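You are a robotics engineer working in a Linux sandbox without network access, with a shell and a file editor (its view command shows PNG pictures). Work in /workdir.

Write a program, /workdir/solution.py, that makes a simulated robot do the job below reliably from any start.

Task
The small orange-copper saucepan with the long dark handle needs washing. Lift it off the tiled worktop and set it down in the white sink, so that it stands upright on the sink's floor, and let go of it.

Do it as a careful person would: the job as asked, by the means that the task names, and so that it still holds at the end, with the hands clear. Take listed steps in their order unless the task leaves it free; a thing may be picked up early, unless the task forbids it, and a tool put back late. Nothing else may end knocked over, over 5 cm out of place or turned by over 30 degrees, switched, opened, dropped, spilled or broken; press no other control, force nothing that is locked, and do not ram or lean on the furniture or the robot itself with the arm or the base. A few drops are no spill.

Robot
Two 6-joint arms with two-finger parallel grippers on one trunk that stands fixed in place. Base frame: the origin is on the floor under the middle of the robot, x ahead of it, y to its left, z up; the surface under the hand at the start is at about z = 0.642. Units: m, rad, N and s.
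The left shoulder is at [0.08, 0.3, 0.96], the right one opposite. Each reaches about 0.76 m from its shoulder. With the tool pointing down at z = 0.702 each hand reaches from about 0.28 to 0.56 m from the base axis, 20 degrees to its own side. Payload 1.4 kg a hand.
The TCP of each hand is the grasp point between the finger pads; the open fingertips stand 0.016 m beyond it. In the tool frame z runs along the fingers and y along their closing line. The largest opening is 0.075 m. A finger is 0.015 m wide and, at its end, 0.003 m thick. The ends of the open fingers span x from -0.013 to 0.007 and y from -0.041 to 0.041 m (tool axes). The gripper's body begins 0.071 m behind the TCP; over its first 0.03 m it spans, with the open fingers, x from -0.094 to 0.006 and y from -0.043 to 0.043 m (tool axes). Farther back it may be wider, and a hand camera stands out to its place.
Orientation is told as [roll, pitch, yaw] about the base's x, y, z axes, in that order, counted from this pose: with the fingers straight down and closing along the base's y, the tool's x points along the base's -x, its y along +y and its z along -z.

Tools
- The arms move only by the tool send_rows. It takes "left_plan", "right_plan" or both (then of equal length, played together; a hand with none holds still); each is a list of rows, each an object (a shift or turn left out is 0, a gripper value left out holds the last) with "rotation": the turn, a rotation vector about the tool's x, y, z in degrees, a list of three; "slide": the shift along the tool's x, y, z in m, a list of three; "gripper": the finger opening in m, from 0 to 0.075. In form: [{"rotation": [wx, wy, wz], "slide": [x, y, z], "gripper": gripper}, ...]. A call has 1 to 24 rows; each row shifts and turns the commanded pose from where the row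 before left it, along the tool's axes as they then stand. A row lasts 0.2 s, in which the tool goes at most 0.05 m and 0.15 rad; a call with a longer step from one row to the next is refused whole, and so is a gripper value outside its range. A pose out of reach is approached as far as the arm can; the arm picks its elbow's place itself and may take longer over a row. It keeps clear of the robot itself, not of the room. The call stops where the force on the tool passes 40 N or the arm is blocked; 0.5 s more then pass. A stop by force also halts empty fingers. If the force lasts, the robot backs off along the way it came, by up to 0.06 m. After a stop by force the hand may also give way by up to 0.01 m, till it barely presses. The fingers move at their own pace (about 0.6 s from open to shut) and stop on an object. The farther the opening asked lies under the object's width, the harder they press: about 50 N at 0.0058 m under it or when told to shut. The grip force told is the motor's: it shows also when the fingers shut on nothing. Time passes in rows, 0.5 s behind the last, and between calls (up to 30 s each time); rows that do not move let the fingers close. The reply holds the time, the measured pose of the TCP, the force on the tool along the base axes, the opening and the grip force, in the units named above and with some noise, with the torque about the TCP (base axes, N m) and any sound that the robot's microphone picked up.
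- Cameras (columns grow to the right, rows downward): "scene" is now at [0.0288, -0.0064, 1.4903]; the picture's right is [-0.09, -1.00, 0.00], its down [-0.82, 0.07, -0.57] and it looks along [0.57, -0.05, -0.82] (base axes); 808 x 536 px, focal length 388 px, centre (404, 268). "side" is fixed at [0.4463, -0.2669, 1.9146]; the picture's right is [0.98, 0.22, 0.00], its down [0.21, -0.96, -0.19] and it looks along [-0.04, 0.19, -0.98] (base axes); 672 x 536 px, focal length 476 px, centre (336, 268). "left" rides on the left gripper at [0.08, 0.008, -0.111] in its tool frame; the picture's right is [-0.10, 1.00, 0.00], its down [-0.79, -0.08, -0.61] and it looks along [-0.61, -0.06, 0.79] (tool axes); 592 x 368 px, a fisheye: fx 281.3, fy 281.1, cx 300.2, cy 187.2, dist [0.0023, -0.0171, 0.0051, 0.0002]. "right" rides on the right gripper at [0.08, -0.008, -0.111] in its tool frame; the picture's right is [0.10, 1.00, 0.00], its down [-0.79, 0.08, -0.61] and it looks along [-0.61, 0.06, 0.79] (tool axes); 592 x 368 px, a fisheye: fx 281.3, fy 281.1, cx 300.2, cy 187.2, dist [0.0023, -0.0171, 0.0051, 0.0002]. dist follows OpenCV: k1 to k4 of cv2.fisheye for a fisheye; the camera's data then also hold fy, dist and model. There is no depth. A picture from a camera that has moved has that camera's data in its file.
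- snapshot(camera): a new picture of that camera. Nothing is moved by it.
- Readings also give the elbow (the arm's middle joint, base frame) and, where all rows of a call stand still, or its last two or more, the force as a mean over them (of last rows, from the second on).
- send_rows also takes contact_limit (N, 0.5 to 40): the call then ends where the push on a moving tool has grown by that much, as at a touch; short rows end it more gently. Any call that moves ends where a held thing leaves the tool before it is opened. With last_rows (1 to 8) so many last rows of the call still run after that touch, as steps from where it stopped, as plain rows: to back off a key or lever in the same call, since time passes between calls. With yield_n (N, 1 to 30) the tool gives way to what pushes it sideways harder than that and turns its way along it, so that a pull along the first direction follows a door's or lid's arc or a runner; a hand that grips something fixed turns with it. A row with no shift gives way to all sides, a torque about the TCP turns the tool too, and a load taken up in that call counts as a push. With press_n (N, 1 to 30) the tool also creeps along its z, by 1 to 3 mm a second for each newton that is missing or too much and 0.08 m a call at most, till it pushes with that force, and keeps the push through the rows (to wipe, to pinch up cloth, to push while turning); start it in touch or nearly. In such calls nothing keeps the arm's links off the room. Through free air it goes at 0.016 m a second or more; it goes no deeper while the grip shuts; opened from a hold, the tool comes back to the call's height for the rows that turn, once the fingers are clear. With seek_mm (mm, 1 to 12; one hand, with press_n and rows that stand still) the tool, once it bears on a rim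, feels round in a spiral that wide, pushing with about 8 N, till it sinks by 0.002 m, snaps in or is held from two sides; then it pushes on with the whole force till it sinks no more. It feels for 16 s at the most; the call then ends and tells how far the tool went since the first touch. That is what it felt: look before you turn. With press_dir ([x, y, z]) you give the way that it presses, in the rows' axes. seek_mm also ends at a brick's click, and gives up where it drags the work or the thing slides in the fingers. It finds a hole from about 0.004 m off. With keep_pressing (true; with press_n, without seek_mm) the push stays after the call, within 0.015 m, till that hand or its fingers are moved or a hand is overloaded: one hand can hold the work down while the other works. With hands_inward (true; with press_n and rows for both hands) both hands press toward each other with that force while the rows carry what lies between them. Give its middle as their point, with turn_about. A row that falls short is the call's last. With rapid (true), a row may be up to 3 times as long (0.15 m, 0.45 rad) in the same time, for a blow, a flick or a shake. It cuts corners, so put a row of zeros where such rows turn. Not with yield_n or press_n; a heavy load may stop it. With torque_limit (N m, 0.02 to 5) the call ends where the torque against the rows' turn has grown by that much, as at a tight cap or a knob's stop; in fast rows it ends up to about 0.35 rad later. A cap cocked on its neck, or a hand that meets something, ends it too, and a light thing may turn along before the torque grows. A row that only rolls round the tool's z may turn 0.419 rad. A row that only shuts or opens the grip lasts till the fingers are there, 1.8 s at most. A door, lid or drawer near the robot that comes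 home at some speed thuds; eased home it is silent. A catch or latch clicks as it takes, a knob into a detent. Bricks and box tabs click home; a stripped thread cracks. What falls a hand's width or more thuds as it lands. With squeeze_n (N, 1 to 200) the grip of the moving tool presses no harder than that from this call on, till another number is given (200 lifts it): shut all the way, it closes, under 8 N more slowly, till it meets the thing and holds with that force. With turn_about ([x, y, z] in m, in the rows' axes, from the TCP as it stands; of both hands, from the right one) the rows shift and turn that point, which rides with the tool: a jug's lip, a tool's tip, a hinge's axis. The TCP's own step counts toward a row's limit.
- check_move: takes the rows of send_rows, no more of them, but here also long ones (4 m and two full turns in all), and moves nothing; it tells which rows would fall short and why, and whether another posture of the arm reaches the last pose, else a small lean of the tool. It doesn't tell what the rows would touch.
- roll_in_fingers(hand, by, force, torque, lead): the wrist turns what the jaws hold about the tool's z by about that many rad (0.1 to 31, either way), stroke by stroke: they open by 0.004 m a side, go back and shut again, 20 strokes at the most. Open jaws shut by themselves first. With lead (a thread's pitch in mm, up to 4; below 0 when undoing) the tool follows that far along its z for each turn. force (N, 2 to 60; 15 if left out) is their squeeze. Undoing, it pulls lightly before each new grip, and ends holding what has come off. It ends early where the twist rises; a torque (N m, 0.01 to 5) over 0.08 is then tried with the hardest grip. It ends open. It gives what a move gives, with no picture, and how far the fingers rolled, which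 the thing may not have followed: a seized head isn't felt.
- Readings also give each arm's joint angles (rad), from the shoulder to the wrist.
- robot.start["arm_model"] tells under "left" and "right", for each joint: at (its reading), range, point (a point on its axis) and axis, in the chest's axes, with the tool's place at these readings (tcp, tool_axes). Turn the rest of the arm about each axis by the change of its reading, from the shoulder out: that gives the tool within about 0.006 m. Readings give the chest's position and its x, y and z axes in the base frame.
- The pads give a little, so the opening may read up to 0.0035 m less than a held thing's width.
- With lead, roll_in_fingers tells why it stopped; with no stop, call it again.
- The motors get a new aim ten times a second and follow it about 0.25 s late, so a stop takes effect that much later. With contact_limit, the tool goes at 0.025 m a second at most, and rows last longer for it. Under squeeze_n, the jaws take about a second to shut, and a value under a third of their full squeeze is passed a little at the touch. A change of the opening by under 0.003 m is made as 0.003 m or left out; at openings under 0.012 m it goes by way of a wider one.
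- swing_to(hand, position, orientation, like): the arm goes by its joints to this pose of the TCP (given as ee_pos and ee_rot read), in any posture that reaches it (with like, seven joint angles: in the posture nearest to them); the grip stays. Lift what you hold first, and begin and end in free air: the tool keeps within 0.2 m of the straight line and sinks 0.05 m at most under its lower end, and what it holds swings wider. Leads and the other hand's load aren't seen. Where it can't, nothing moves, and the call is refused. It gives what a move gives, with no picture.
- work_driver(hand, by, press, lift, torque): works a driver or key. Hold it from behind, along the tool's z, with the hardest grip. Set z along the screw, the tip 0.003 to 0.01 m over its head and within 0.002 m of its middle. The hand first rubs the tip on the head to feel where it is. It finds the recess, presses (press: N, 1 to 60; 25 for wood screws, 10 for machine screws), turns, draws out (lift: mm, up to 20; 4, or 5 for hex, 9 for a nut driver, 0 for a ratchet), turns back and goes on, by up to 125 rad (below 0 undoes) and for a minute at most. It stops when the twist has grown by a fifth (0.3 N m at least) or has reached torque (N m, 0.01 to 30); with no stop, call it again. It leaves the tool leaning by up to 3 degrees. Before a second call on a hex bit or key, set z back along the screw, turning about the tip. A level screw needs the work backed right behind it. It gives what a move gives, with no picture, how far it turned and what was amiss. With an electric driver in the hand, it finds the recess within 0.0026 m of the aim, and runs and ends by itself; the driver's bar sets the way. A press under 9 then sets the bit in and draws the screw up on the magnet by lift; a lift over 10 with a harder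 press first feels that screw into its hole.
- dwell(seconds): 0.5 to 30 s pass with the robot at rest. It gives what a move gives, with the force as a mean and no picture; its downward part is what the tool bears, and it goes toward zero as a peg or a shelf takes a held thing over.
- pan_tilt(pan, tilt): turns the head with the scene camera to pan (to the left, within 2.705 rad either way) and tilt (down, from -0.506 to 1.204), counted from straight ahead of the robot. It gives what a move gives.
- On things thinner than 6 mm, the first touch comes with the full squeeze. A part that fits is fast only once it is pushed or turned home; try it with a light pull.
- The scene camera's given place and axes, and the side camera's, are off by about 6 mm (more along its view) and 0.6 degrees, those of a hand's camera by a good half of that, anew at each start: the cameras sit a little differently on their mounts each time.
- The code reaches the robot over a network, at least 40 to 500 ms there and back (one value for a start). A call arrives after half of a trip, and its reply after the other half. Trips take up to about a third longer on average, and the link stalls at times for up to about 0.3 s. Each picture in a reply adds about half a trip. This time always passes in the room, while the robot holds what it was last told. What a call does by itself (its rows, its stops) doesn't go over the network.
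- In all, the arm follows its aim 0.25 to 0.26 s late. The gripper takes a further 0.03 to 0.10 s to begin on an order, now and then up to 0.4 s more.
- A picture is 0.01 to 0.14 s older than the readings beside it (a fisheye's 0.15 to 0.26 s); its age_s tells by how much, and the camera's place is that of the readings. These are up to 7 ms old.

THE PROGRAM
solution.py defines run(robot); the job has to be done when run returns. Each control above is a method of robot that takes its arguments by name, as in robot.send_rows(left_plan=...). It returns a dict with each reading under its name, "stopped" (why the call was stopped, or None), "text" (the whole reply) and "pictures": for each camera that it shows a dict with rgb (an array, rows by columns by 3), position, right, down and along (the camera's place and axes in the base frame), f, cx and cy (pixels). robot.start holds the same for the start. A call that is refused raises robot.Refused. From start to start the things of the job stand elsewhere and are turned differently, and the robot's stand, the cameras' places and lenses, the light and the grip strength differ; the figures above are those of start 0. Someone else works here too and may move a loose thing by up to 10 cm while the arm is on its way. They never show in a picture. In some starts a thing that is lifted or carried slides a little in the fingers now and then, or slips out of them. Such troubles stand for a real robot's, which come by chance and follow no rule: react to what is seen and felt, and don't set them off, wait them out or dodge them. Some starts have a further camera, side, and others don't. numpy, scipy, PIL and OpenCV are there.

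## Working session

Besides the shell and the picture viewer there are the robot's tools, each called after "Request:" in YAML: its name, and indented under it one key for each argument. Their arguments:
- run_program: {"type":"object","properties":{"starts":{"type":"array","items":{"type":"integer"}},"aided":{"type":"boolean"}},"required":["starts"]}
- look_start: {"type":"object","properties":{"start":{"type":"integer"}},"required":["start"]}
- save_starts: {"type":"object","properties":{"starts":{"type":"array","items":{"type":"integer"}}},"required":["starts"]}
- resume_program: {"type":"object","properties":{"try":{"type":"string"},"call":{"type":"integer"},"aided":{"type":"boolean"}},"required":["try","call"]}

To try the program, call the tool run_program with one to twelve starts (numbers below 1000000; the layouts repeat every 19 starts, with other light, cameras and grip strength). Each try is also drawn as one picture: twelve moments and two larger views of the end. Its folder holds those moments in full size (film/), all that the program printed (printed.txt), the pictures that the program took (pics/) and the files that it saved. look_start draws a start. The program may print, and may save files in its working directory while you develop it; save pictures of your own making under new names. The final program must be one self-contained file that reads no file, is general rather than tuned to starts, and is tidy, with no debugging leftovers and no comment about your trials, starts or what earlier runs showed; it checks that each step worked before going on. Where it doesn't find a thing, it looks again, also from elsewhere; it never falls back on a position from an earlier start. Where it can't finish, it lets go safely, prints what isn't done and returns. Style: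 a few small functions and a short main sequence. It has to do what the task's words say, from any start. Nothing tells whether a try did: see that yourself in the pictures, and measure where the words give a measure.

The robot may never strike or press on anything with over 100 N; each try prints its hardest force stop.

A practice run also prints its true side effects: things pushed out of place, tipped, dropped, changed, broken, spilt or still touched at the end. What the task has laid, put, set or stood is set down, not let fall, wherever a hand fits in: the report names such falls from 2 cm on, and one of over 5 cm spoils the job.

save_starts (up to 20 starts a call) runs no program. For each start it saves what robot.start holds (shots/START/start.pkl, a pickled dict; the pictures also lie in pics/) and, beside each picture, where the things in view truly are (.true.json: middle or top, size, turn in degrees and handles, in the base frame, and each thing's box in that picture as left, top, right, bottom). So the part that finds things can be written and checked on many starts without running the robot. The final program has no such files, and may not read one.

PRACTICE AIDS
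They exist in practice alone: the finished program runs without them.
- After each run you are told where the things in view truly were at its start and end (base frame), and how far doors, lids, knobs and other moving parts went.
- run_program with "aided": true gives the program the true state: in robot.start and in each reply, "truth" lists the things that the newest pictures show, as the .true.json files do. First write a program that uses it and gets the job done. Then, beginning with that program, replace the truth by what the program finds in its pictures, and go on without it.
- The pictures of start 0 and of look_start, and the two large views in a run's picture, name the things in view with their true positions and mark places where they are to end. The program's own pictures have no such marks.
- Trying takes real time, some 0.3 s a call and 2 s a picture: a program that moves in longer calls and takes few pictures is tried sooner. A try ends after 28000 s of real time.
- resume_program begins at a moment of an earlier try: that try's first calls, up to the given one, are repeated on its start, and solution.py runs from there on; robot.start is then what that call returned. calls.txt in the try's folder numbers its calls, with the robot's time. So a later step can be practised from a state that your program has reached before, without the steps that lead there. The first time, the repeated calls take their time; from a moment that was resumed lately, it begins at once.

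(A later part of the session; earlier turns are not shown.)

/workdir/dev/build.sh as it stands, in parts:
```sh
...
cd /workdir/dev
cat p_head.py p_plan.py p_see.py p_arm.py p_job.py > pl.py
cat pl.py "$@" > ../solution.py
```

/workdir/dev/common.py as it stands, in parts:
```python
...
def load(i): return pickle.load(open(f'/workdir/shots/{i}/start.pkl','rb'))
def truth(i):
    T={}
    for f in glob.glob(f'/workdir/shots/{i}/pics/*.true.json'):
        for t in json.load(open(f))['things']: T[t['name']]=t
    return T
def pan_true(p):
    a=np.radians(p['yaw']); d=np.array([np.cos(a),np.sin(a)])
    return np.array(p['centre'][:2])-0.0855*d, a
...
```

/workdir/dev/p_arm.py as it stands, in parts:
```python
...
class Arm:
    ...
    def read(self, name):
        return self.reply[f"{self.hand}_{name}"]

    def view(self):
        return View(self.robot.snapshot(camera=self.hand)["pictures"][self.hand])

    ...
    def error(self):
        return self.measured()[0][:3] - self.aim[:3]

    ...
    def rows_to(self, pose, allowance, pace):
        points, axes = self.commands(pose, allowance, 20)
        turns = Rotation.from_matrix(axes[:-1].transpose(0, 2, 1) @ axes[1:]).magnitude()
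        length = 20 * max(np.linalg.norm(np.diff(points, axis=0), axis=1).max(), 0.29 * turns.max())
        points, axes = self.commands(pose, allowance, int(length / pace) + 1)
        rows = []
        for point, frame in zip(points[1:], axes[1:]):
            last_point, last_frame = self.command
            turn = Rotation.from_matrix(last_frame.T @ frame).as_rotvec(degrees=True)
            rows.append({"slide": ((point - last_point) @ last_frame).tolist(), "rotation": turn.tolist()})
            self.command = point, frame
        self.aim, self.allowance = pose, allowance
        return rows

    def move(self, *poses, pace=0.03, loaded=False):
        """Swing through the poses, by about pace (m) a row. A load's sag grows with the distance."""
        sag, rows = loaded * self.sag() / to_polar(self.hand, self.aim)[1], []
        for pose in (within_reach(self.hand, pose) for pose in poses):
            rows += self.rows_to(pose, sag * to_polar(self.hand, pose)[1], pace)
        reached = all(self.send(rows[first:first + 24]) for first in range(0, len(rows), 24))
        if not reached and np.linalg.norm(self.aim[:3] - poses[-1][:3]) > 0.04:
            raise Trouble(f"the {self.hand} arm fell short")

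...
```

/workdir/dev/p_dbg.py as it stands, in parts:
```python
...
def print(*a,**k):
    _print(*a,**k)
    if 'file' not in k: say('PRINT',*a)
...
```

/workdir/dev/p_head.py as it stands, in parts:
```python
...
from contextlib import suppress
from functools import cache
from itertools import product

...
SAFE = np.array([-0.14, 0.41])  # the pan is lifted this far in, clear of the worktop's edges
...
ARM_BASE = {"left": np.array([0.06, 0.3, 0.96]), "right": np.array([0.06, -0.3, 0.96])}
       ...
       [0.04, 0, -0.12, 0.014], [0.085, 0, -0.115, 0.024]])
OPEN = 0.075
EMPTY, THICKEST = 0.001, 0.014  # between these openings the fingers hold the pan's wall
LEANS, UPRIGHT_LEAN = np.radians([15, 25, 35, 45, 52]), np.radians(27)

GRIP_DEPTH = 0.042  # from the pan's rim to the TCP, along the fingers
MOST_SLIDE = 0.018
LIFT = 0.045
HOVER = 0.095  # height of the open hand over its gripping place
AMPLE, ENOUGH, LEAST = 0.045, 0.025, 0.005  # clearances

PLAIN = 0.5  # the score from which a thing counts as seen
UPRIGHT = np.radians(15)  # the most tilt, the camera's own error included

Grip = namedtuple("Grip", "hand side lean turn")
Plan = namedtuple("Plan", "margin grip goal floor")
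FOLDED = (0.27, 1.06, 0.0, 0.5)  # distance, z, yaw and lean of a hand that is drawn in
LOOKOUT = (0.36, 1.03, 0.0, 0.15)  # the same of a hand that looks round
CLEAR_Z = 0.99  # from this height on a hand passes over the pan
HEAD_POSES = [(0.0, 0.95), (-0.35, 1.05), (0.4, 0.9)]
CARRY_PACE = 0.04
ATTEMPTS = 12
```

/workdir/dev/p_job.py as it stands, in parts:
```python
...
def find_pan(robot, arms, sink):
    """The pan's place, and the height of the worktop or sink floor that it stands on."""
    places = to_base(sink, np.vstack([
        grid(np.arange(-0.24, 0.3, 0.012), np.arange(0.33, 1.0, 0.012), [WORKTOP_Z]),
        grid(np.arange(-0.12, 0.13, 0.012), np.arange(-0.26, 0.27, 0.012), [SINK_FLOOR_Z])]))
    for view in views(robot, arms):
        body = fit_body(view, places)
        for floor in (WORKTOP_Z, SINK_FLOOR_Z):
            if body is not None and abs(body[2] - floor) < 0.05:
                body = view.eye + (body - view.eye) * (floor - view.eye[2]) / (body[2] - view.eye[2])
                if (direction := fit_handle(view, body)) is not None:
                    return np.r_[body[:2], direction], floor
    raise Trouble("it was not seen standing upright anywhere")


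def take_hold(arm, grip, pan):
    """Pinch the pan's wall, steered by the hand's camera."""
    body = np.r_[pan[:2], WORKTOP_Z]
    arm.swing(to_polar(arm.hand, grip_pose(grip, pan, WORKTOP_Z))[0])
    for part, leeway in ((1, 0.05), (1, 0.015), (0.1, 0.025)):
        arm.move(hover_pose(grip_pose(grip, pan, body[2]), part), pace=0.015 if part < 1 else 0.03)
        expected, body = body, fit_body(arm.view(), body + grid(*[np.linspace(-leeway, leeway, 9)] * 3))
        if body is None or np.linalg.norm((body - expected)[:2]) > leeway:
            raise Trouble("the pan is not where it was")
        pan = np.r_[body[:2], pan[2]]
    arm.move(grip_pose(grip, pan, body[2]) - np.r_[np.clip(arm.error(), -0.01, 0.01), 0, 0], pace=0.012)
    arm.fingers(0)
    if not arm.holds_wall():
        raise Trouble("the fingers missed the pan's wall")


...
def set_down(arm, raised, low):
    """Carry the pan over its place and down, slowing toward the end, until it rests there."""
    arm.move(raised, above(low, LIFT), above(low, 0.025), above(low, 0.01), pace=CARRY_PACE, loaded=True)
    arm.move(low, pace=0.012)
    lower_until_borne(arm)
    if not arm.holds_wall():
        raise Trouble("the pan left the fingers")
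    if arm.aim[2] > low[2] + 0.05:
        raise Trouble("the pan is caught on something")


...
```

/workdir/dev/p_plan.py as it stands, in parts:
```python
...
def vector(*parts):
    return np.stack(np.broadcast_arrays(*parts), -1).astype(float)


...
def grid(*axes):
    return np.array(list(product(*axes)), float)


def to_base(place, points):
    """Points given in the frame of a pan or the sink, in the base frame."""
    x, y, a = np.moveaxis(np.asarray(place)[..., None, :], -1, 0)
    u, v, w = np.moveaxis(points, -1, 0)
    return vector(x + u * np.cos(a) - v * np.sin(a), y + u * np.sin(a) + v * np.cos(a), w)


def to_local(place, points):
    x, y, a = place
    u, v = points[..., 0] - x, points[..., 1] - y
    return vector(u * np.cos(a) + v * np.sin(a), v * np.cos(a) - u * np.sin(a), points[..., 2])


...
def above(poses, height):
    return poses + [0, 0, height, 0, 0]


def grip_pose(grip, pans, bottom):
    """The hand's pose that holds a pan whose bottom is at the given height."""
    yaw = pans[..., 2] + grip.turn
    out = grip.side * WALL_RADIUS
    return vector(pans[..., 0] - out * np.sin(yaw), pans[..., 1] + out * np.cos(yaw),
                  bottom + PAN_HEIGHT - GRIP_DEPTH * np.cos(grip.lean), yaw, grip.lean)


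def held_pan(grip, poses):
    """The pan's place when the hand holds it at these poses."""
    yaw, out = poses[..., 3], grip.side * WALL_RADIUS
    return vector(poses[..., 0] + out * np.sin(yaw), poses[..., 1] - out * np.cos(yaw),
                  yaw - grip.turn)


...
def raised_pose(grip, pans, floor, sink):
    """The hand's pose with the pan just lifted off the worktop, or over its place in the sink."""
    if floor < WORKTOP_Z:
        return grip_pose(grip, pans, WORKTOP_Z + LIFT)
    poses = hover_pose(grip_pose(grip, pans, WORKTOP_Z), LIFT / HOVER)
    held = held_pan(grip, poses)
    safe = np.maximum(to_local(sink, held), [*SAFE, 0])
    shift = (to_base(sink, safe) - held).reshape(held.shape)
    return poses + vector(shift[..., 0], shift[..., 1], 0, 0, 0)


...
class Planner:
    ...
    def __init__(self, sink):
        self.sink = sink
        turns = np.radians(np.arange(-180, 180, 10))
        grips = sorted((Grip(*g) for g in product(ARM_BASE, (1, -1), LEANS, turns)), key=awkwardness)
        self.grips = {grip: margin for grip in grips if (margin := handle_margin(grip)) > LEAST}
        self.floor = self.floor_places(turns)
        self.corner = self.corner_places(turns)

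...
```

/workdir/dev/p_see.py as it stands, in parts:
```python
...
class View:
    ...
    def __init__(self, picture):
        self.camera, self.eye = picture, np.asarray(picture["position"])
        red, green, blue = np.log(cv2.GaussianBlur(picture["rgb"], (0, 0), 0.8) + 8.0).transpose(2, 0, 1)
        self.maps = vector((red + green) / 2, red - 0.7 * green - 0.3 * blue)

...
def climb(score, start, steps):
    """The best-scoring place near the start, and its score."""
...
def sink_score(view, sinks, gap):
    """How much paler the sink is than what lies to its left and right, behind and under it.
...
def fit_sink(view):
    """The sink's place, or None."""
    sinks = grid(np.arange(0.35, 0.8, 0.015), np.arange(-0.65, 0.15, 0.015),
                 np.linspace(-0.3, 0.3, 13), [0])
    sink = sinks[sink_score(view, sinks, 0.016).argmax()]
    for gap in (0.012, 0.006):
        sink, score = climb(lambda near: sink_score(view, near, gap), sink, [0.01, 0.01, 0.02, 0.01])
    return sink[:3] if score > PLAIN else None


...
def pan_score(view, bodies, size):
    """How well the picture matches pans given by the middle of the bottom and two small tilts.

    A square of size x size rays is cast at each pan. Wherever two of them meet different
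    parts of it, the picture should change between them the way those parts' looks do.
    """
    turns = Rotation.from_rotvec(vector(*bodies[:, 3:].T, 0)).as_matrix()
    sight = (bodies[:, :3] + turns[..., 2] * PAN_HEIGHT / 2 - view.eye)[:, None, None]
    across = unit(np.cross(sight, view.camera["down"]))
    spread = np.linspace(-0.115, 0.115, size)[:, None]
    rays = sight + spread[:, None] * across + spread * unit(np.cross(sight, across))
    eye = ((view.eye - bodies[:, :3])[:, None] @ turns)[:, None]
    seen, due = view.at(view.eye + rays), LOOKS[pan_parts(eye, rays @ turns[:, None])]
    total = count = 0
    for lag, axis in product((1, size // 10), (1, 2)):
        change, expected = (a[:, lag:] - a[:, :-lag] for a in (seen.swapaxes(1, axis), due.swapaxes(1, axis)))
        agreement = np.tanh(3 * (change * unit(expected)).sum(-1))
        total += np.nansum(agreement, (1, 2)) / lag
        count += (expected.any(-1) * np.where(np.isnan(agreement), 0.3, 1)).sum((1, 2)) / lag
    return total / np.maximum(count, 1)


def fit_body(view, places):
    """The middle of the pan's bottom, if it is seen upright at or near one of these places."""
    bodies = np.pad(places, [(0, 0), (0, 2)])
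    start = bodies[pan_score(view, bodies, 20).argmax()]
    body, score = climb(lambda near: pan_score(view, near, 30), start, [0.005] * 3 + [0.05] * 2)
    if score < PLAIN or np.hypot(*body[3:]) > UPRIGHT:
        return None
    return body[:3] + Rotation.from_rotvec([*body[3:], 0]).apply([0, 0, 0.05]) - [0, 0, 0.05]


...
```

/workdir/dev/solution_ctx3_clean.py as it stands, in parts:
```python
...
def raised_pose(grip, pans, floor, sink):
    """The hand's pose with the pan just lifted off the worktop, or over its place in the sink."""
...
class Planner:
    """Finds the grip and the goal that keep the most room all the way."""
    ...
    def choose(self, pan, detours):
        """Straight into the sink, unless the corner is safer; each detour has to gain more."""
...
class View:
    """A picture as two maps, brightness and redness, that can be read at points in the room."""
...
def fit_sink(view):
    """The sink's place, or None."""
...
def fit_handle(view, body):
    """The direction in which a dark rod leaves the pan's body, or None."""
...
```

```bash
cd /workdir/dev; python3 - <<'EOF'
files=['p_head.py','p_plan.py','p_see.py','p_arm.py','p_job.py']
def rep(old,new):
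    hits=[f for f in files if old in open(f).read()]
    assert len(hits)==1,(old,hits)
    s=open(hits[0]).read(); assert s.count(old)==1
    open(hits[0],'w').write(s.replace(old,new))

s=open('p_head.py').read()
i=s.index('OPEN = 0.075')
open('p_head.py','w').write(s[:i]+'''OPEN = 0.075
EMPTY, THICKEST = 0.001, 0.014  # between these openings the fingers hold the pan's wall
FOLDED = (0.27, 1.06, 0.0, 0.5)  # distance, z, yaw and lean of a hand that is drawn in
LOOKOUT = (0.36, 1.03, 0.0, 0.15)  # the same of a hand that looks round
HEAD_POSES = [(0.0, 0.95), (-0.35, 1.05), (0.4, 0.9)]

# Gripping and carrying.
LEANS, UPRIGHT_LEAN = np.radians([15, 25, 35, 45, 52]), np.radians(27)
GRIP_DEPTH = 0.042  # from the pan's rim to the TCP, along the fingers
MOST_SLIDE = 0.018  # a pan that has sunk farther in the fingers is gripped anew
HOVER = 0.095  # height of the open hand over its gripping place
LIFT = 0.045  # height of the carried pan over the worktop
CLEAR_Z = 0.99  # from this height on a hand passes over the pan
CARRY_PACE = 0.04
AMPLE, ENOUGH, LEAST = 0.045, 0.025, 0.005  # clearances
ATTEMPTS = 12

# Seeing.
PLAIN = 0.5  # the score from which a thing counts as seen
MOST_TILT = np.radians(15)  # of an upright pan, the camera's own error included

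Grip = namedtuple("Grip", "hand side lean turn")
Plan = namedtuple("Plan", "margin grip goal floor")
''')
rep('np.hypot(*body[3:]) > UPRIGHT:','np.hypot(*body[3:]) > MOST_TILT:')

rep('''def to_base(place, points):
    """Points given in the frame of a pan or the sink, in the base frame."""
    x, y, a = np.moveaxis(np.asarray(place)[..., None, :], -1, 0)
    u, v, w = np.moveaxis(points, -1, 0)
    return vector(x + u * np.cos(a) - v * np.sin(a), y + u * np.sin(a) + v * np.cos(a), w)


def to_local(place, points):
    x, y, a = place
    u, v = points[..., 0] - x, points[..., 1] - y
    return vector(u * np.cos(a) + v * np.sin(a), v * np.cos(a) - u * np.sin(a), points[..., 2])
''','''def turned(points, angle):
    x, y, z = np.moveaxis(points, -1, 0)
    return vector(x * np.cos(angle) - y * np.sin(angle), x * np.sin(angle) + y * np.cos(angle), z)


def to_base(place, points):
    """Points given in the frame of a pan or the sink, in the base frame."""
    place = place[..., None, :]
    return turned(points, place[..., 2]) + place * [1, 1, 0]


def to_local(place, points):
    return turned(points[..., :3] - place * [1, 1, 0], -place[2])
''')
rep('''    held = held_pan(grip, poses)
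    safe = np.maximum(to_local(sink, held), [*SAFE, 0])
    shift = (to_base(sink, safe) - held).reshape(held.shape)
    return poses + vector(shift[..., 0], shift[..., 1], 0, 0, 0)
''','''    inward = turned(np.maximum([*SAFE, 0] - to_local(sink, held_pan(grip, poses)), 0), sink[2])
    return poses + vector(inward[..., 0], inward[..., 1], 0, 0, 0)
''')
rep('''        grips = sorted((Grip(*g) for g in product(ARM_BASE, (1, -1), LEANS, turns)), key=awkwardness)
''','''        grips = sorted(map(Grip._make, product(ARM_BASE, (1, -1), LEANS, turns)), key=awkwardness)
''')
rep('''        red, green, blue = np.log(cv2.GaussianBlur(picture["rgb"], (0, 0), 0.8) + 8.0).transpose(2, 0, 1)
''','''        smooth = cv2.GaussianBlur(picture["rgb"], (0, 0), 0.8)
        red, green, blue = np.log(smooth + 8.0).transpose(2, 0, 1)
''')
rep('''    for gap in (0.012, 0.006):
        sink, score = climb(lambda near: sink_score(view, near, gap), sink, [0.01, 0.01, 0.02, 0.01])
''','''    for gap in (0.012, 0.006):
        sink, score = climb(partial(sink_score, view, gap=gap), sink, [0.01, 0.01, 0.02, 0.01])
''')
rep('''climb(lambda near: pan_score(view, near, 30), start''','''climb(partial(pan_score, view, size=30), start''')
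rep('from functools import cache\n','from functools import cache, partial\n')
rep('''        change, expected = (a[:, lag:] - a[:, :-lag] for a in (seen.swapaxes(1, axis), due.swapaxes(1, axis)))
''','''        both = np.swapaxes([seen, due], 2, axis + 1)
        change, expected = both[:, :, lag:] - both[:, :, :-lag]
''')
rep('''            turn = Rotation.from_matrix(last_frame.T @ frame).as_rotvec(degrees=True)
            rows.append({"slide": ((point - last_point) @ last_frame).tolist(), "rotation": turn.tolist()})
''','''            slide = (point - last_point) @ last_frame
            turn = Rotation.from_matrix(last_frame.T @ frame).as_rotvec(degrees=True)
            rows.append({"slide": slide.tolist(), "rotation": turn.tolist()})
''')
rep('''"""Swing through the poses, by about pace (m) a row. A load's sag grows with the distance."""''','''"""Swing through the poses by about pace (m) a row. A load's sag grows with the reach."""''')
rep('''                body = view.eye + (body - view.eye) * (floor - view.eye[2]) / (body[2] - view.eye[2])
''','''                sight = body - view.eye
                body = view.eye + sight * (floor - view.eye[2]) / sight[2]
''')
rep('''        expected, body = body, fit_body(arm.view(), body + grid(*[np.linspace(-leeway, leeway, 9)] * 3))
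''','''        expected, around = body, np.linspace(-leeway, leeway, 9)
        body = fit_body(arm.view(), expected + grid(around, around, around))
''')
rep('''    arm.move(grip_pose(grip, pan, body[2]) - np.r_[np.clip(arm.error(), -0.01, 0.01), 0, 0], pace=0.012)
''','''    lag = np.r_[np.clip(arm.error(), -0.01, 0.01), 0, 0]
    arm.move(grip_pose(grip, pan, body[2]) - lag, pace=0.012)
''')
rep('''    arm.move(raised, above(low, LIFT), above(low, 0.025), above(low, 0.01), pace=CARRY_PACE, loaded=True)
''','''    descent = (above(low, height) for height in (LIFT, 0.025, 0.01))
    arm.move(raised, *descent, pace=CARRY_PACE, loaded=True)
''')
EOF
./build.sh; awk 'length>100 {print FNR": "length": "$0}' ../solution.py; cat common.py; cat tplan.py | head -50; ls ../shots | head -50 | tr '\n' ' '
```

```text
import pickle, json, glob, numpy as np, cv2
def load(i): return pickle.load(open(f'/workdir/shots/{i}/start.pkl','rb'))
def truth(i):
    T={}
    for f in glob.glob(f'/workdir/shots/{i}/pics/*.true.json'):
        for t in json.load(open(f))['things']: T[t['name']]=t
    return T
def pan_true(p):
    a=np.radians(p['yaw']); d=np.array([np.cos(a),np.sin(a)])
    return np.array(p['centre'][:2])-0.0855*d, a
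def proj(c,P):
    P=np.asarray(P,float)-np.asarray(c['position'])
    x,y,z=P@np.asarray(c['right']),P@np.asarray(c['down']),P@np.asarray(c['along'])
    if c.get('model')=='fisheye':
        r=np.hypot(x,y)+1e-12; t=np.arctan2(r,z); k=c['dist']
        td=t*(1+k[0]*t**2+k[1]*t**4+k[2]*t**6+k[3]*t**8)
        return np.stack([c['cx']+c['f']*td*x/r,c['cy']+c['fy']*td*y/r],-1)
    return np.stack([c['cx']+c['f']*x/z,c['cy']+c['f']*y/z],-1)
def records(pattern='/workdir/runs/*/data.pkl'):
    out=[]
    for f in sorted(glob.glob(pattern)):
        for k,d in enumerate(pickle.load(open(f,'rb'))):
            d['id']='%s:%d'%(f.split('/')[-2].replace('_start','s'),k); d['start']=int(f.split('/')[-2].split('start')[1]); out.append(d)
    return out
def true_sink(start): return np.r_[truth(start%19)['kitchen sink inside']['top'][:2],0] if 'kitchen sink inside' in truth(start%19) else None
def sheet(ims,cols,w,out,labels=None):
    R=[]
    for k,im in enumerate(ims):
        im=cv2.resize(np.ascontiguousarray(im[...,::-1]),(w,int(im.shape[0]*w/im.shape[1])),interpolation=cv2.INTER_AREA if w<im.shape[1] else cv2.INTER_CUBIC)
        if labels: cv2.putText(im,labels[k],(3,12),0,.42,(0,255,0),1)
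        R.append(im)
    h=max(i.shape[0] for i in R); R=[np.pad(i,((0,h-i.shape[0]),(0,0),(0,0))) for i in R]
    while len(R)%cols: R.append(np.zeros_like(R[0]))
    cv2.imwrite(out,np.vstack([np.hstack(R[k:k+cols]) for k in range(0,len(R),cols)]))
from common import *; import time; from pl import *
def fmt(p,sink): return 'None' if p is None else '%s m=%.3f side %d lean %d rel %d goal %s %d'%(p.grip.hand,p.margin,p.grip.side,np.degrees(p.grip.lean).round(),np.degrees(p.grip.turn).round(),to_local(sink,p.goal)[:2].round(2),np.degrees(p.goal[2]).round())
if __name__=='__main__':
  PL={}
  for i in range(19):
    T=truth(i); b,a=pan_true(T['small copper saucepan']); pan=np.r_[b,a]; sink=np.r_[T['kitchen sink inside']['top'][:2],0]
    t=time.time()
    if tuple(sink) not in PL: PL[tuple(sink)]=Planner(sink); print('   ',sink,(PL[tuple(sink)].corner[1]*1000).astype(int))
    P=PL[tuple(sink)]; p=P.choose(pan,0)
    print(i,sink[:2],pan.round(2),'|',fmt(p,sink),'->',p and p.floor>.8 and fmt(P.choose(p.goal,1),sink),round(time.time()-t,1))
0 1 10 11 12 13 14 15 16 17 18 2 3 4 5 6 7 8 9 
```

```bash
cd /workdir/dev; cp solution_ctx3_clean.py oldsol.py; cat > tequiv.py <<'EOF'
from common import *
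import oldsol as O, pl as N
import sys
for i in range(int(sys.argv[1]),19,4):
    st=load(i); pic=st['pictures']['scene']; out=[]
    for M in (O,N):
        v=M.View(pic); sink=M.fit_sink(v)
        T=truth(i); b,a=pan_true(T['small copper saucepan']); pan=np.r_[b,a]
        if sink is None: sink=np.r_[T['kitchen sink inside']['top'][:2],0.01]
        body=M.fit_body(v,np.r_[b,0.86]+M.grid(*[np.linspace(-.03,.03,5)]*3))
        h=None if body is None else M.fit_handle(v,body)
        P=M.Planner(sink); p=P.choose(pan,0); q=P.choose(p.goal,1) if p.floor>.8 else p
        r=M.raised_pose(p.grip,pan,0.86,sink)
        out.append(np.r_[sink,body if body is not None else [0,0,0],h or 0,p.margin,p.goal,p.grip[1:],q.margin,q.goal,q.grip[1:],r])
    print(i,np.abs(out[0]-out[1]).max())
EOF
for k in 0 1 2 3; do python3 tequiv.py $k & done; wait
```

```text
3 5.551115123125783e-17
7 1.1102230246251565e-16
11 0.17453292519943298
15 1.1102230246251565e-16
0 2.7755575615628914e-17
4 1.1102230246251565e-16
8 5.551115123125783e-17
12 1.6653345369377348e-16
16 1.1102230246251565e-16
1 1.1102230246251565e-16
5 5.551115123125783e-17
9 2.7755575615628914e-17
13 5.551115123125783e-17
17 5.551115123125783e-17
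2 5.551115123125783e-17
6 5.551115123125783e-17
10 5.551115123125783e-17
14 1.1102230246251565e-16
18 1.6653345369377348e-16
```

Request:
run_program:
  starts: [100,101,102,103,104,105,106,107,108,109,110,111]

```text
start 100: the program ran to its end; ended at 126 s after 59 calls; force stops 0; side effects: none; picture: runs/014_start100/film.png
truly, at the start (base frame, m): small copper saucepan middle [0.422, 0.324, 0.915], turned 63.0 degrees; kitchen sink inside top [0.568, -0.25, 0.642], turned -90.0 degrees; toaster browning dial middle [0.592, 0.47, 0.898], turned to 100.0 degrees (shut 0.0, open 250.0); toaster cancel button middle [0.595, 0.53, 0.898], slid to -0.0 (shut 0.0, open 0.002); odds and ends drawer middle [0.523, 0.439, 0.68], slid to 0.0 (shut 0.0, open 0.328); toaster lever middle [0.701, 0.5, 0.986], slid to -0.0 (shut 0.0, open 0.076); toaster middle [0.732, 0.5, 0.955], turned -90.0 degrees; toaster cord middle [0.916, 0.376, 0.879]
truly, at the end (base frame, m): small copper saucepan middle [0.522, -0.189, 0.697], turned 111.0 degrees; kitchen sink inside top [0.568, -0.25, 0.642], turned -90.0 degrees
truly, parts that move: toaster browning dial turns from 0 (shut) to 250 (open) degrees: 100 at the start, 100 to 100 on the way, 100 at the end; toaster cancel button slides from 0 (shut) to 2 (open) mm: -0 at the start, -0 to -0 on the way, -0 at the end; odds and ends drawer slides from 0 (shut) to 328 (open) mm: 0 at the start, 0 to 0 on the way, 0 at the end; toaster lever slides from 0 (shut) to 76 (open) mm: -0 at the start, -0 to -0 on the way, -0 at the end; second tap spout turns from 0 (shut) to 60 (open) degrees: 0 at the start, 0 to 0 on the way, 0 at the end; sink cupboard left door turns from 0 (shut) to 100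 (open) degrees: 0 at the start, 0 to 0 on the way, 0 at the end; sink cupboard right door turns from 0 (shut) to 100 (open) degrees: 0 at the start, 0 to 0 on the way, 0 at the end; second cold tap turns from 0 (shut) to 85 (open) degrees: 0 at the start, 0 to 0 on the way, 0 at the end
The saucepan stands upright in the sink.

start 101: the program ran to its end; ended at 130 s after 67 calls; force stops 0; side effects: none; picture: runs/014_start101/film.png
truly, at the start (base frame, m): small copper saucepan middle [0.378, 0.168, 0.915], turned -113.0 degrees; kitchen sink inside top [0.518, -0.3, 0.642], turned -90.0 degrees; toaster browning dial middle [0.542, 0.42, 0.898], turned to 100.0 degrees (shut 0.0, open 250.0); toaster cancel button middle [0.545, 0.48, 0.898], slid to -0.0 (shut 0.0, open 0.002); odds and ends drawer middle [0.473, 0.389, 0.68], slid to 0.0 (shut 0.0, open 0.328); toaster middle [0.682, 0.45, 0.955], turned -90.0 degrees; toaster cord middle [0.866, 0.326, 0.879]; second tap spout middle [0.717, -0.3, 1.142], turned to 0.0 degrees (shut 0.0, open 60.0); second hot tap middle [0.795, -0.21, 0.976], turned to 0.0 degrees (shut 0.0, open 85.0); second cold tap middle [0.795, -0.39, 0.976], turned to 0.0 degrees (shut 0.0, open 85.0); plug middle [0.792, -0.139, 0.885], turned -90.0 degrees; toaster plug middle [0.946, 0.3, 0.985], turned -90.0 degrees
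truly, at the end (base frame, m): small copper saucepan middle [0.497, -0.27, 0.697], turned -109.0 degrees; kitchen sink inside top [0.518, -0.3, 0.642], turned -90.0 degrees; toaster browning dial middle [0.542, 0.42, 0.898], turned to 100.0 degrees (shut 0.0, open 250.0)
truly, parts that move: toaster browning dial turns from 0 (shut) to 250 (open) degrees: 100 at the start, 100 to 100 on the way, 100 at the end; toaster cancel button slides from 0 (shut) to 2 (open) mm: -0 at the start, -0 to -0 on the way, -0 at the end; odds and ends drawer slides from 0 (shut) to 328 (open) mm: 0 at the start, 0 to 0 on the way, 0 at the end; second tap spout turns from 0 (shut) to 60 (open) degrees: 0 at the start, 0 to 0 on the way, 0 at the end; second hot tap turns from 0 (shut) to 85 (open) degrees: 0 at the start, 0 to 0 on the way, 0 at the end; second cold tap turns from 0 (shut) to 85 (open) degrees: 0 at the start, 0 to 0 on the way, 0 at the end; toaster lever slides from 0 (shut) to 76 (open) mm: -0 at the start, -0 to -0 on the way, -0 at the end; sink cupboard left door turns from 0 (shut) to 100 (open) degrees: 0 at the start, 0 to 0 on the way, 0 at the end
Starting afresh: the pan is not where it was.
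The saucepan stands upright in the sink.

start 102: the program ran to its end; ended at 101 s after 45 calls; force stops 0; side effects: none; picture: runs/014_start102/film.png
truly, at the start (base frame, m): small copper saucepan middle [0.548, 0.159, 0.915], turned -27.0 degrees; kitchen sink inside top [0.518, -0.35, 0.642], turned -90.0 degrees; toaster browning dial middle [0.542, 0.37, 0.898], turned to 100.0 degrees (shut 0.0, open 250.0); odds and ends drawer middle [0.473, 0.339, 0.68], slid to 0.0 (shut 0.0, open 0.328); toaster cancel button middle [0.545, 0.43, 0.898], slid to -0.0 (shut 0.0, open 0.002); toaster lever middle [0.651, 0.4, 0.986], slid to -0.0 (shut 0.0, open 0.076); toaster middle [0.682, 0.4, 0.955], turned -90.0 degrees; second hot tap middle [0.795, -0.26, 0.976], turned to 0.0 degrees (shut 0.0, open 85.0); second tap spout middle [0.717, -0.35, 1.142], turned to 0.0 degrees (shut 0.0, open 60.0); second cold tap middle [0.795, -0.44, 0.976], turned to 0.0 degrees (shut 0.0, open 85.0); plug middle [0.792, -0.096, 0.885], turned -90.0 degrees
truly, at the end (base frame, m): small copper saucepan middle [0.528, -0.299, 0.697], turned -125.0 degrees; kitchen sink inside top [0.518, -0.35, 0.642], turned -90.0 degrees; toaster cancel button middle [0.545, 0.43, 0.898], slid to -0.0 (shut 0.0, open 0.002); toaster browning dial middle [0.542, 0.37, 0.898], turned to 100.0 degrees (shut 0.0, open 250.0)
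truly, parts that move: toaster browning dial turns from 0 (shut) to 250 (open) degrees: 100 at the start, 100 to 100 on the way, 100 at the end; odds and ends drawer slides from 0 (shut) to 328 (open) mm: 0 at the start, 0 to 0 on the way, 0 at the end; toaster cancel button slides from 0 (shut) to 2 (open) mm: -0 at the start, -0 to -0 on the way, -0 at the end; toaster lever slides from 0 (shut) to 76 (open) mm: -0 at the start, -0 to -0 on the way, -0 at the end; second hot tap turns from 0 (shut) to 85 (open) degrees: 0 at the start, 0 to 0 on the way, 0 at the end; second tap spout turns from 0 (shut) to 60 (open) degrees: 0 at the start, 0 to 0 on the way, 0 at the end; second cold tap turns from 0 (shut) to 85 (open) degrees: 0 at the start, 0 to 0 on the way, 0 at the end; sink cupboard left door turns from 0 (shut) to 100 (open) degrees: 0 at the start, 0 to 0 on the way, 0 at the end
Starting afresh: the pan is not where it was.
The saucepan stands upright in the sink.

start 103: the program ran to its end; ended at 115 s after 65 calls; force stops 0; side effects: none; picture: runs/014_start103/film.png
truly, at the start (base frame, m): small copper saucepan middle [0.446, 0.359, 0.915], turned 157.0 degrees; kitchen sink inside top [0.568, -0.2, 0.642], turned -90.0 degrees; toaster browning dial middle [0.592, 0.52, 0.898], turned to 100.0 degrees (shut 0.0, open 250.0); odds and ends drawer middle [0.523, 0.489, 0.68], slid to 0.0 (shut 0.0, open 0.328); toaster lever middle [0.701, 0.55, 0.986], slid to -0.0 (shut 0.0, open 0.076); kettle switch middle [0.623, 0.863, 0.898], turned to 0.0 degrees (shut 0.0, open 14.0)
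truly, at the end (base frame, m): small copper saucepan middle [0.595, -0.117, 0.697], turned -89.0 degrees; kitchen sink inside top [0.568, -0.2, 0.642], turned -90.0 degrees; toaster browning dial middle [0.592, 0.52, 0.898], turned to 100.0 degrees (shut 0.0, open 250.0)
truly, parts that move: toaster browning dial turns from 0 (shut) to 250 (open) degrees: 100 at the start, 100 to 100 on the way, 100 at the end; odds and ends drawer slides from 0 (shut) to 328 (open) mm: 0 at the start, 0 to 0 on the way, 0 at the end; toaster lever slides from 0 (shut) to 76 (open) mm: -0 at the start, -0 to -0 on the way, -0 at the end; kettle switch turns from 0 (shut) to 14 (open) degrees: 0 at the start, 0 to 0 on the way, 0 at the end; second tap spout turns from 0 (shut) to 60 (open) degrees: 0 at the start, 0 to 0 on the way, 0 at the end; second cold tap turns from 0 (shut) to 85 (open) degrees: 0 at the start, 0 to 0 on the way, 0 at the end; second hot tap turns from 0 (shut) to 85 (open) degrees: 0 at the start, 0 to 0 on the way, 0 at the end; sink cupboard left door turns from 0 (shut) to 100 (open) degrees: 0 at the start, 0 to 0 on the way, 0 at the end
The saucepan stands upright in the sink.

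start 104: the program ran to its end; ended at 137 s after 69 calls; force stops 0; side effects: none; picture: runs/014_start104/film.png
truly, at the start (base frame, m): small copper saucepan middle [0.398, 0.359, 0.915], turned -115.0 degrees; kitchen sink inside top [0.518, -0.25, 0.642], turned -90.0 degrees; toaster browning dial middle [0.542, 0.47, 0.898], turned to 100.0 degrees (shut 0.0, open 250.0); odds and ends drawer middle [0.473, 0.439, 0.68], slid to 0.0 (shut 0.0, open 0.328); kettle switch middle [0.573, 0.813, 0.898], turned to 0.0 degrees (shut 0.0, open 14.0); second cold tap middle [0.795, -0.34, 0.976], turned to 0.0 degrees (shut 0.0, open 85.0); second tap spout middle [0.717, -0.25, 1.142], turned to 0.0 degrees (shut 0.0, open 60.0); toaster lever middle [0.651, 0.5, 0.986], slid to -0.0 (shut 0.0, open 0.076); tea towel drawer middle [0.473, 0.886, 0.68], slid to -0.0 (shut 0.0, open 0.328); second hot tap middle [0.795, -0.16, 0.976], turned to 0.0 degrees (shut 0.0, open 85.0); toaster middle [0.682, 0.5, 0.955], turned -90.0 degrees
truly, at the end (base frame, m): small copper saucepan middle [0.558, -0.191, 0.697], turned -90.0 degrees; kitchen sink inside top [0.518, -0.25, 0.642], turned -90.0 degrees; toaster browning dial middle [0.542, 0.47, 0.898], turned to 100.0 degrees (shut 0.0, open 250.0)
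truly, parts that move: toaster browning dial turns from 0 (shut) to 250 (open) degrees: 100 at the start, 100 to 100 on the way, 100 at the end; odds and ends drawer slides from 0 (shut) to 328 (open) mm: 0 at the start, 0 to 0 on the way, 0 at the end; kettle switch turns from 0 (shut) to 14 (open) degrees: 0 at the start, 0 to 0 on the way, 0 at the end; second cold tap turns from 0 (shut) to 85 (open) degrees: 0 at the start, 0 to 0 on the way, 0 at the end; second tap spout turns from 0 (shut) to 60 (open) degrees: 0 at the start, 0 to 0 on the way, 0 at the end; toaster lever slides from 0 (shut) to 76 (open) mm: -0 at the start, -0 to -0 on the way, -0 at the end; tea towel drawer slides from 0 (shut) to 328 (open) mm: -0 at the start, -0 to -0 on the way, -0 at the end; second hot tap turns from 0 (shut) to 85 (open) degrees: 0 at the start, 0 to 0 on the way, 0 at the end
Starting afresh: the pan is not where it was.
The saucepan stands upright in the sink.

start 105: the program ran to its end; ended at 125 s after 61 calls; force stops 0; side effects: none; picture: runs/014_start105/film.png
truly, at the start (base frame, m): small copper saucepan middle [0.488, 0.219, 0.915], turned -87.0 degrees; kitchen sink inside top [0.518, -0.25, 0.642], turned -90.0 degrees; toaster browning dial middle [0.542, 0.47, 0.898], turned to 100.0 degrees (shut 0.0, open 250.0); odds and ends drawer middle [0.473, 0.439, 0.68], slid to 0.0 (shut 0.0, open 0.328); toaster cancel button middle [0.545, 0.53, 0.898], slid to -0.0 (shut 0.0, open 0.002); toaster lever middle [0.651, 0.5, 0.986], slid to -0.0 (shut 0.0, open 0.076); second cold tap middle [0.795, -0.34, 0.976], turned to 0.0 degrees (shut 0.0, open 85.0); second tap spout middle [0.717, -0.25, 1.142], turned to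 0.0 degrees (shut 0.0, open 60.0); toaster middle [0.682, 0.5, 0.955], turned -90.0 degrees; second hot tap middle [0.795, -0.16, 0.976], turned to 0.0 degrees (shut 0.0, open 85.0); plug middle [0.792, -0.092, 0.885], turned -90.0 degrees
truly, at the end (base frame, m): small copper saucepan middle [0.537, -0.239, 0.697], turned -105.0 degrees; kitchen sink inside top [0.518, -0.25, 0.642], turned -90.0 degrees; toaster cancel button middle [0.545, 0.53, 0.898], slid to -0.0 (shut 0.0, open 0.002); toaster browning dial middle [0.542, 0.47, 0.898], turned to 100.0 degrees (shut 0.0, open 250.0)
truly, parts that move: toaster browning dial turns from 0 (shut) to 250 (open) degrees: 100 at the start, 100 to 100 on the way, 100 at the end; odds and ends drawer slides from 0 (shut) to 328 (open) mm: 0 at the start, 0 to 0 on the way, 0 at the end; toaster cancel button slides from 0 (shut) to 2 (open) mm: -0 at the start, -0 to -0 on the way, -0 at the end; toaster lever slides from 0 (shut) to 76 (open) mm: -0 at the start, -0 to -0 on the way, -0 at the end; second cold tap turns from 0 (shut) to 85 (open) degrees: 0 at the start, 0 to 0 on the way, 0 at the end; second tap spout turns from 0 (shut) to 60 (open) degrees: 0 at the start, 0 to 0 on the way, 0 at the end; second hot tap turns from 0 (shut) to 85 (open) degrees: 0 at the start, 0 to 0 on the way, 0 at the end
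The saucepan stands upright in the sink.

start 106: the program ran to its end; ended at 125 s after 68 calls; force stops 0; side effects: none; picture: runs/014_start106/film.png
truly, at the start (base frame, m): small copper saucepan middle [0.447, 0.133, 0.915], turned -177.0 degrees; kitchen sink inside top [0.568, -0.4, 0.642], turned -90.0 degrees; toaster browning dial middle [0.592, 0.32, 0.898], turned to 100.0 degrees (shut 0.0, open 250.0); toaster cancel button middle [0.595, 0.38, 0.898], slid to -0.0 (shut 0.0, open 0.002); odds and ends drawer middle [0.523, 0.289, 0.68], slid to 0.0 (shut 0.0, open 0.328); toaster lever middle [0.701, 0.35, 0.986], slid to -0.0 (shut 0.0, open 0.076); toaster middle [0.732, 0.35, 0.955], turned -90.0 degrees; kettle switch middle [0.623, 0.663, 0.898], turned to 0.0 degrees (shut 0.0, open 14.0)
truly, at the end (base frame, m): small copper saucepan middle [0.508, 0.029, 0.915], turned 124.0 degrees; kitchen sink inside top [0.568, -0.4, 0.642], turned -90.0 degrees; plug middle [0.842, -0.191, 0.885], turned -90.0 degrees; second hot tap middle [0.845, -0.31, 0.976], turned to 0.0 degrees (shut 0.0, open 85.0); second tap spout middle [0.767, -0.4, 1.142], turned to 0.0 degrees (shut 0.0, open 60.0)
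truly, parts that move: toaster browning dial turns from 0 (shut) to 250 (open) degrees: 100 at the start, 100 to 100 on the way, 100 at the end; toaster cancel button slides from 0 (shut) to 2 (open) mm: -0 at the start, -0 to -0 on the way, -0 at the end; odds and ends drawer slides from 0 (shut) to 328 (open) mm: 0 at the start, 0 to 0 on the way, 0 at the end; toaster lever slides from 0 (shut) to 76 (open) mm: -0 at the start, -0 to -0 on the way, -0 at the end; kettle switch turns from 0 (shut) to 14 (open) degrees: 0 at the start, 0 to 0 on the way, 0 at the end; second tap spout turns from 0 (shut) to 60 (open) degrees: 0 at the start, 0 to 0 on the way, 0 at the end; second hot tap turns from 0 (shut) to 85 (open) degrees: 0 at the start, 0 to 0 on the way, 0 at the end
Starting afresh: stopped in row 2 (left hand): the held thing left the tool; the commanded pose is now the measured one.
Starting afresh: stopped in row 6 (right hand): the held thing left the tool; the commanded pose is now the measured one.
Not done: the saucepan does not stand in the sink (row 1 steps farther than a row can; nothing moved).

start 107: the program ran to its end; ended at 117 s after 62 calls; force stops 0; side effects: none; picture: runs/014_start107/film.png
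truly, at the start (base frame, m): small copper saucepan middle [0.445, 0.165, 0.915], turned -149.0 degrees; kitchen sink inside top [0.568, -0.3, 0.642], turned -90.0 degrees; toaster browning dial middle [0.592, 0.42, 0.898], turned to 100.0 degrees (shut 0.0, open 250.0); odds and ends drawer middle [0.523, 0.389, 0.68], slid to 0.0 (shut 0.0, open 0.328); toaster cancel button middle [0.595, 0.48, 0.898], slid to -0.0 (shut 0.0, open 0.002); toaster lever middle [0.701, 0.45, 0.986], slid to -0.0 (shut 0.0, open 0.076); second tap spout middle [0.767, -0.3, 1.142], turned to 0.0 degrees (shut 0.0, open 60.0)
truly, at the end (base frame, m): small copper saucepan middle [0.593, -0.299, 0.697], turned -113.0 degrees; kitchen sink inside top [0.568, -0.3, 0.642], turned -90.0 degrees
truly, parts that move: toaster browning dial turns from 0 (shut) to 250 (open) degrees: 100 at the start, 100 to 100 on the way, 100 at the end; odds and ends drawer slides from 0 (shut) to 328 (open) mm: 0 at the start, 0 to 0 on the way, 0 at the end; toaster cancel button slides from 0 (shut) to 2 (open) mm: -0 at the start, -0 to -0 on the way, -0 at the end; toaster lever slides from 0 (shut) to 76 (open) mm: -0 at the start, -0 to -0 on the way, -0 at the end; second tap spout turns from 0 (shut) to 60 (open) degrees: 0 at the start, 0 to 0 on the way, 0 at the end; second hot tap turns from 0 (shut) to 85 (open) degrees: 0 at the start, 0 to 0 on the way, 0 at the end; second cold tap turns from 0 (shut) to 85 (open) degrees: 0 at the start, 0 to 0 on the way, 0 at the end
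The saucepan stands upright in the sink.

start 108: the program ran to its end; ended at 124 s after 62 calls; force stops 0; side effects: none; picture: runs/014_start108/film.png
truly, at the start (base frame, m): small copper saucepan middle [0.505, 0.167, 0.915], turned -121.0 degrees; kitchen sink inside top [0.568, -0.3, 0.642], turned -90.0 degrees; toaster browning dial middle [0.592, 0.42, 0.898], turned to 100.0 degrees (shut 0.0, open 250.0); odds and ends drawer middle [0.523, 0.389, 0.68], slid to 0.0 (shut 0.0, open 0.328); toaster cancel button middle [0.595, 0.48, 0.898], slid to -0.0 (shut 0.0, open 0.002); toaster lever middle [0.701, 0.45, 0.986], slid to -0.0 (shut 0.0, open 0.076)
truly, at the end (base frame, m): small copper saucepan middle [0.586, -0.321, 0.697], turned -87.0 degrees; kitchen sink inside top [0.568, -0.3, 0.642], turned -90.0 degrees
truly, parts that move: toaster browning dial turns from 0 (shut) to 250 (open) degrees: 100 at the start, 100 to 100 on the way, 100 at the end; odds and ends drawer slides from 0 (shut) to 328 (open) mm: 0 at the start, 0 to 0 on the way, 0 at the end; toaster cancel button slides from 0 (shut) to 2 (open) mm: -0 at the start, -0 to -0 on the way, -0 at the end; toaster lever slides from 0 (shut) to 76 (open) mm: -0 at the start, -0 to -0 on the way, -0 at the end; second tap spout turns from 0 (shut) to 60 (open) degrees: 0 at the start, 0 to 0 on the way, 0 at the end; second hot tap turns from 0 (shut) to 85 (open) degrees: 0 at the start, 0 to 0 on the way, 0 at the end; second cold tap turns from 0 (shut) to 85 (open) degrees: 0 at the start, 0 to 0 on the way, 0 at the end; sink cupboard left door turns from 0 (shut) to 100 (open) degrees: 0 at the start, 0 to 0 on the way, 0 at the end
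The saucepan stands upright in the sink.

start 109: the program ran to its end; ended at 115 s after 62 calls; force stops 0; side effects: none; picture: runs/014_start109/film.png
truly, at the start (base frame, m): small copper saucepan middle [0.448, 0.374, 0.915], turned 150.0 degrees; kitchen sink inside top [0.568, -0.25, 0.642], turned -90.0 degrees; toaster browning dial middle [0.592, 0.47, 0.898], turned to 100.0 degrees (shut 0.0, open 250.0); odds and ends drawer middle [0.523, 0.439, 0.68], slid to 0.0 (shut 0.0, open 0.328); kettle switch middle [0.623, 0.813, 0.898], turned to 0.0 degrees (shut 0.0, open 14.0); toaster lever middle [0.701, 0.5, 0.986], slid to -0.0 (shut 0.0, open 0.076)
truly, at the end (base frame, m): small copper saucepan middle [0.561, -0.171, 0.697], turned 97.0 degrees; kitchen sink inside top [0.568, -0.25, 0.642], turned -90.0 degrees
truly, parts that move: toaster browning dial turns from 0 (shut) to 250 (open) degrees: 100 at the start, 100 to 100 on the way, 100 at the end; odds and ends drawer slides from 0 (shut) to 328 (open) mm: 0 at the start, 0 to 0 on the way, 0 at the end; kettle switch turns from 0 (shut) to 14 (open) degrees: 0 at the start, 0 to 0 on the way, 0 at the end; toaster lever slides from 0 (shut) to 76 (open) mm: -0 at the start, -0 to -0 on the way, -0 at the end; second tap spout turns from 0 (shut) to 60 (open) degrees: 0 at the start, 0 to 0 on the way, 0 at the end; toaster cancel button slides from 0 (shut) to 2 (open) mm: -0 at the start, -0 to -0 on the way, -0 at the end; second hot tap turns from 0 (shut) to 85 (open) degrees: 0 at the start, 0 to 0 on the way, 0 at the end; sink cupboard left door turns from 0 (shut) to 100 (open) degrees: 0 at the start, 0 to 0 on the way, 0 at the end
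The saucepan stands upright in the sink.

start 110: the program ran to its end; ended at 144 s after 70 calls; force stops 0; side effects: none; picture: runs/014_start110/film.png
truly, at the start (base frame, m): small copper saucepan middle [0.451, 0.278, 0.915], turned -156.0 degrees; kitchen sink inside top [0.568, -0.3, 0.642], turned -90.0 degrees; toaster browning dial middle [0.592, 0.42, 0.898], turned to 100.0 degrees (shut 0.0, open 250.0); odds and ends drawer middle [0.523, 0.389, 0.68], slid to 0.0 (shut 0.0, open 0.328); toaster lever middle [0.701, 0.45, 0.986], slid to -0.0 (shut 0.0, open 0.076); toaster middle [0.732, 0.45, 0.955], turned -90.0 degrees; kettle switch middle [0.623, 0.763, 0.898], turned to 0.0 degrees (shut 0.0, open 14.0)
truly, at the end (base frame, m): small copper saucepan middle [0.595, -0.204, 0.697], turned -100.0 degrees; kitchen sink inside top [0.568, -0.3, 0.642], turned -90.0 degrees
truly, parts that move: toaster browning dial turns from 0 (shut) to 250 (open) degrees: 100 at the start, 100 to 100 on the way, 100 at the end; odds and ends drawer slides from 0 (shut) to 328 (open) mm: 0 at the start, 0 to 0 on the way, 0 at the end; toaster lever slides from 0 (shut) to 76 (open) mm: -0 at the start, -0 to -0 on the way, -0 at the end; kettle switch turns from 0 (shut) to 14 (open) degrees: 0 at the start, 0 to 0 on the way, 0 at the end; second tap spout turns from 0 (shut) to 60 (open) degrees: 0 at the start, 0 to 0 on the way, 0 at the end; toaster cancel button slides from 0 (shut) to 2 (open) mm: -0 at the start, -0 to -0 on the way, -0 at the end; second hot tap turns from 0 (shut) to 85 (open) degrees: 0 at the start, 0 to 0 on the way, 0 at the end; sink cupboard left door turns from 0 (shut) to 100 (open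) degrees: 0 at the start, 0 to 0 on the way, 0 at the end
Starting afresh: the pan is not where it was.
The saucepan stands upright in the sink.

start 111: the program ran to its end; ended at 127 s after 62 calls; force stops 0; side effects: none; picture: runs/014_start111/film.png
truly, at the start (base frame, m): small copper saucepan middle [0.546, 0.284, 0.915], turned -124.0 degrees; kitchen sink inside top [0.518, -0.2, 0.642], turned -90.0 degrees; toaster cancel button middle [0.545, 0.58, 0.898], slid to -0.0 (shut 0.0, open 0.002); toaster browning dial middle [0.542, 0.52, 0.898], turned to 100.0 degrees (shut 0.0, open 250.0); odds and ends drawer middle [0.473, 0.489, 0.68], slid to 0.0 (shut 0.0, open 0.328); toaster lever middle [0.651, 0.55, 0.986], slid to -0.0 (shut 0.0, open 0.076); second cold tap middle [0.795, -0.29, 0.976], turned to 0.0 degrees (shut 0.0, open 85.0); toaster middle [0.682, 0.55, 0.955], turned -90.0 degrees; kettle switch middle [0.573, 0.863, 0.898], turned to 0.0 degrees (shut 0.0, open 14.0); second tap spout middle [0.717, -0.2, 1.142], turned to 0.0 degrees (shut 0.0, open 60.0)
truly, at the end (base frame, m): small copper saucepan middle [0.555, -0.229, 0.697], turned -106.0 degrees; kitchen sink inside top [0.518, -0.2, 0.642], turned -90.0 degrees; toaster browning dial middle [0.542, 0.52, 0.898], turned to 100.0 degrees (shut 0.0, open 250.0); toaster cancel button middle [0.545, 0.58, 0.898], slid to -0.0 (shut 0.0, open 0.002)
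truly, parts that move: toaster cancel button slides from 0 (shut) to 2 (open) mm: -0 at the start, -0 to -0 on the way, -0 at the end; toaster browning dial turns from 0 (shut) to 250 (open) degrees: 100 at the start, 100 to 100 on the way, 100 at the end; odds and ends drawer slides from 0 (shut) to 328 (open) mm: 0 at the start, 0 to 0 on the way, 0 at the end; toaster lever slides from 0 (shut) to 76 (open) mm: -0 at the start, -0 to -0 on the way, -0 at the end; second cold tap turns from 0 (shut) to 85 (open) degrees: 0 at the start, 0 to 0 on the way, 0 at the end; kettle switch turns from 0 (shut) to 14 (open) degrees: 0 at the start, 0 to 0 on the way, 0 at the end; second tap spout turns from 0 (shut) to 60 (open) degrees: 0 at the start, 0 to 0 on the way, 0 at the end; second hot tap turns from 0 (shut) to 85 (open) degrees: 0 at the start, 0 to 0 on the way, 0 at the end
The saucepan stands upright in the sink.
```

```bash
cd /workdir/runs/014_start106; ls; tail -22 calls.txt | cut -c1-330; cat printed.txt | tail
```

```text
calls.txt
film
film.png
pics
printed.txt
solution.py
46 88.2 s send_rows
47 90.2 s send_rows
48 91.0 s send_rows
49 96.2 s send_rows
50 97.5 s send_rows
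51 98.5 s pan_tilt
52 98.6 s snapshot
53 105.6 s send_rows
54 108.1 s send_rows
55 108.2 s snapshot
56 110.3 s send_rows
57 110.4 s snapshot
58 113.5 s send_rows
59 113.5 s snapshot
60 115.8 s send_rows
61 117.4 s send_rows
62 118.6 s send_rows
63 120.0 s send_rows
64 121.2 s send_rows
65 122.0 s send_rows
66 122.1 s snapshot
67 125.3 s send_rows
Starting afresh: stopped in row 2 (left hand): the held thing left the tool; the commanded pose is now the measured one.
Starting afresh: stopped in row 6 (right hand): the held thing left the tool; the commanded pose is now the measured one.
Not done: the saucepan does not stand in the sink (row 1 steps farther than a row can; nothing moved).
```

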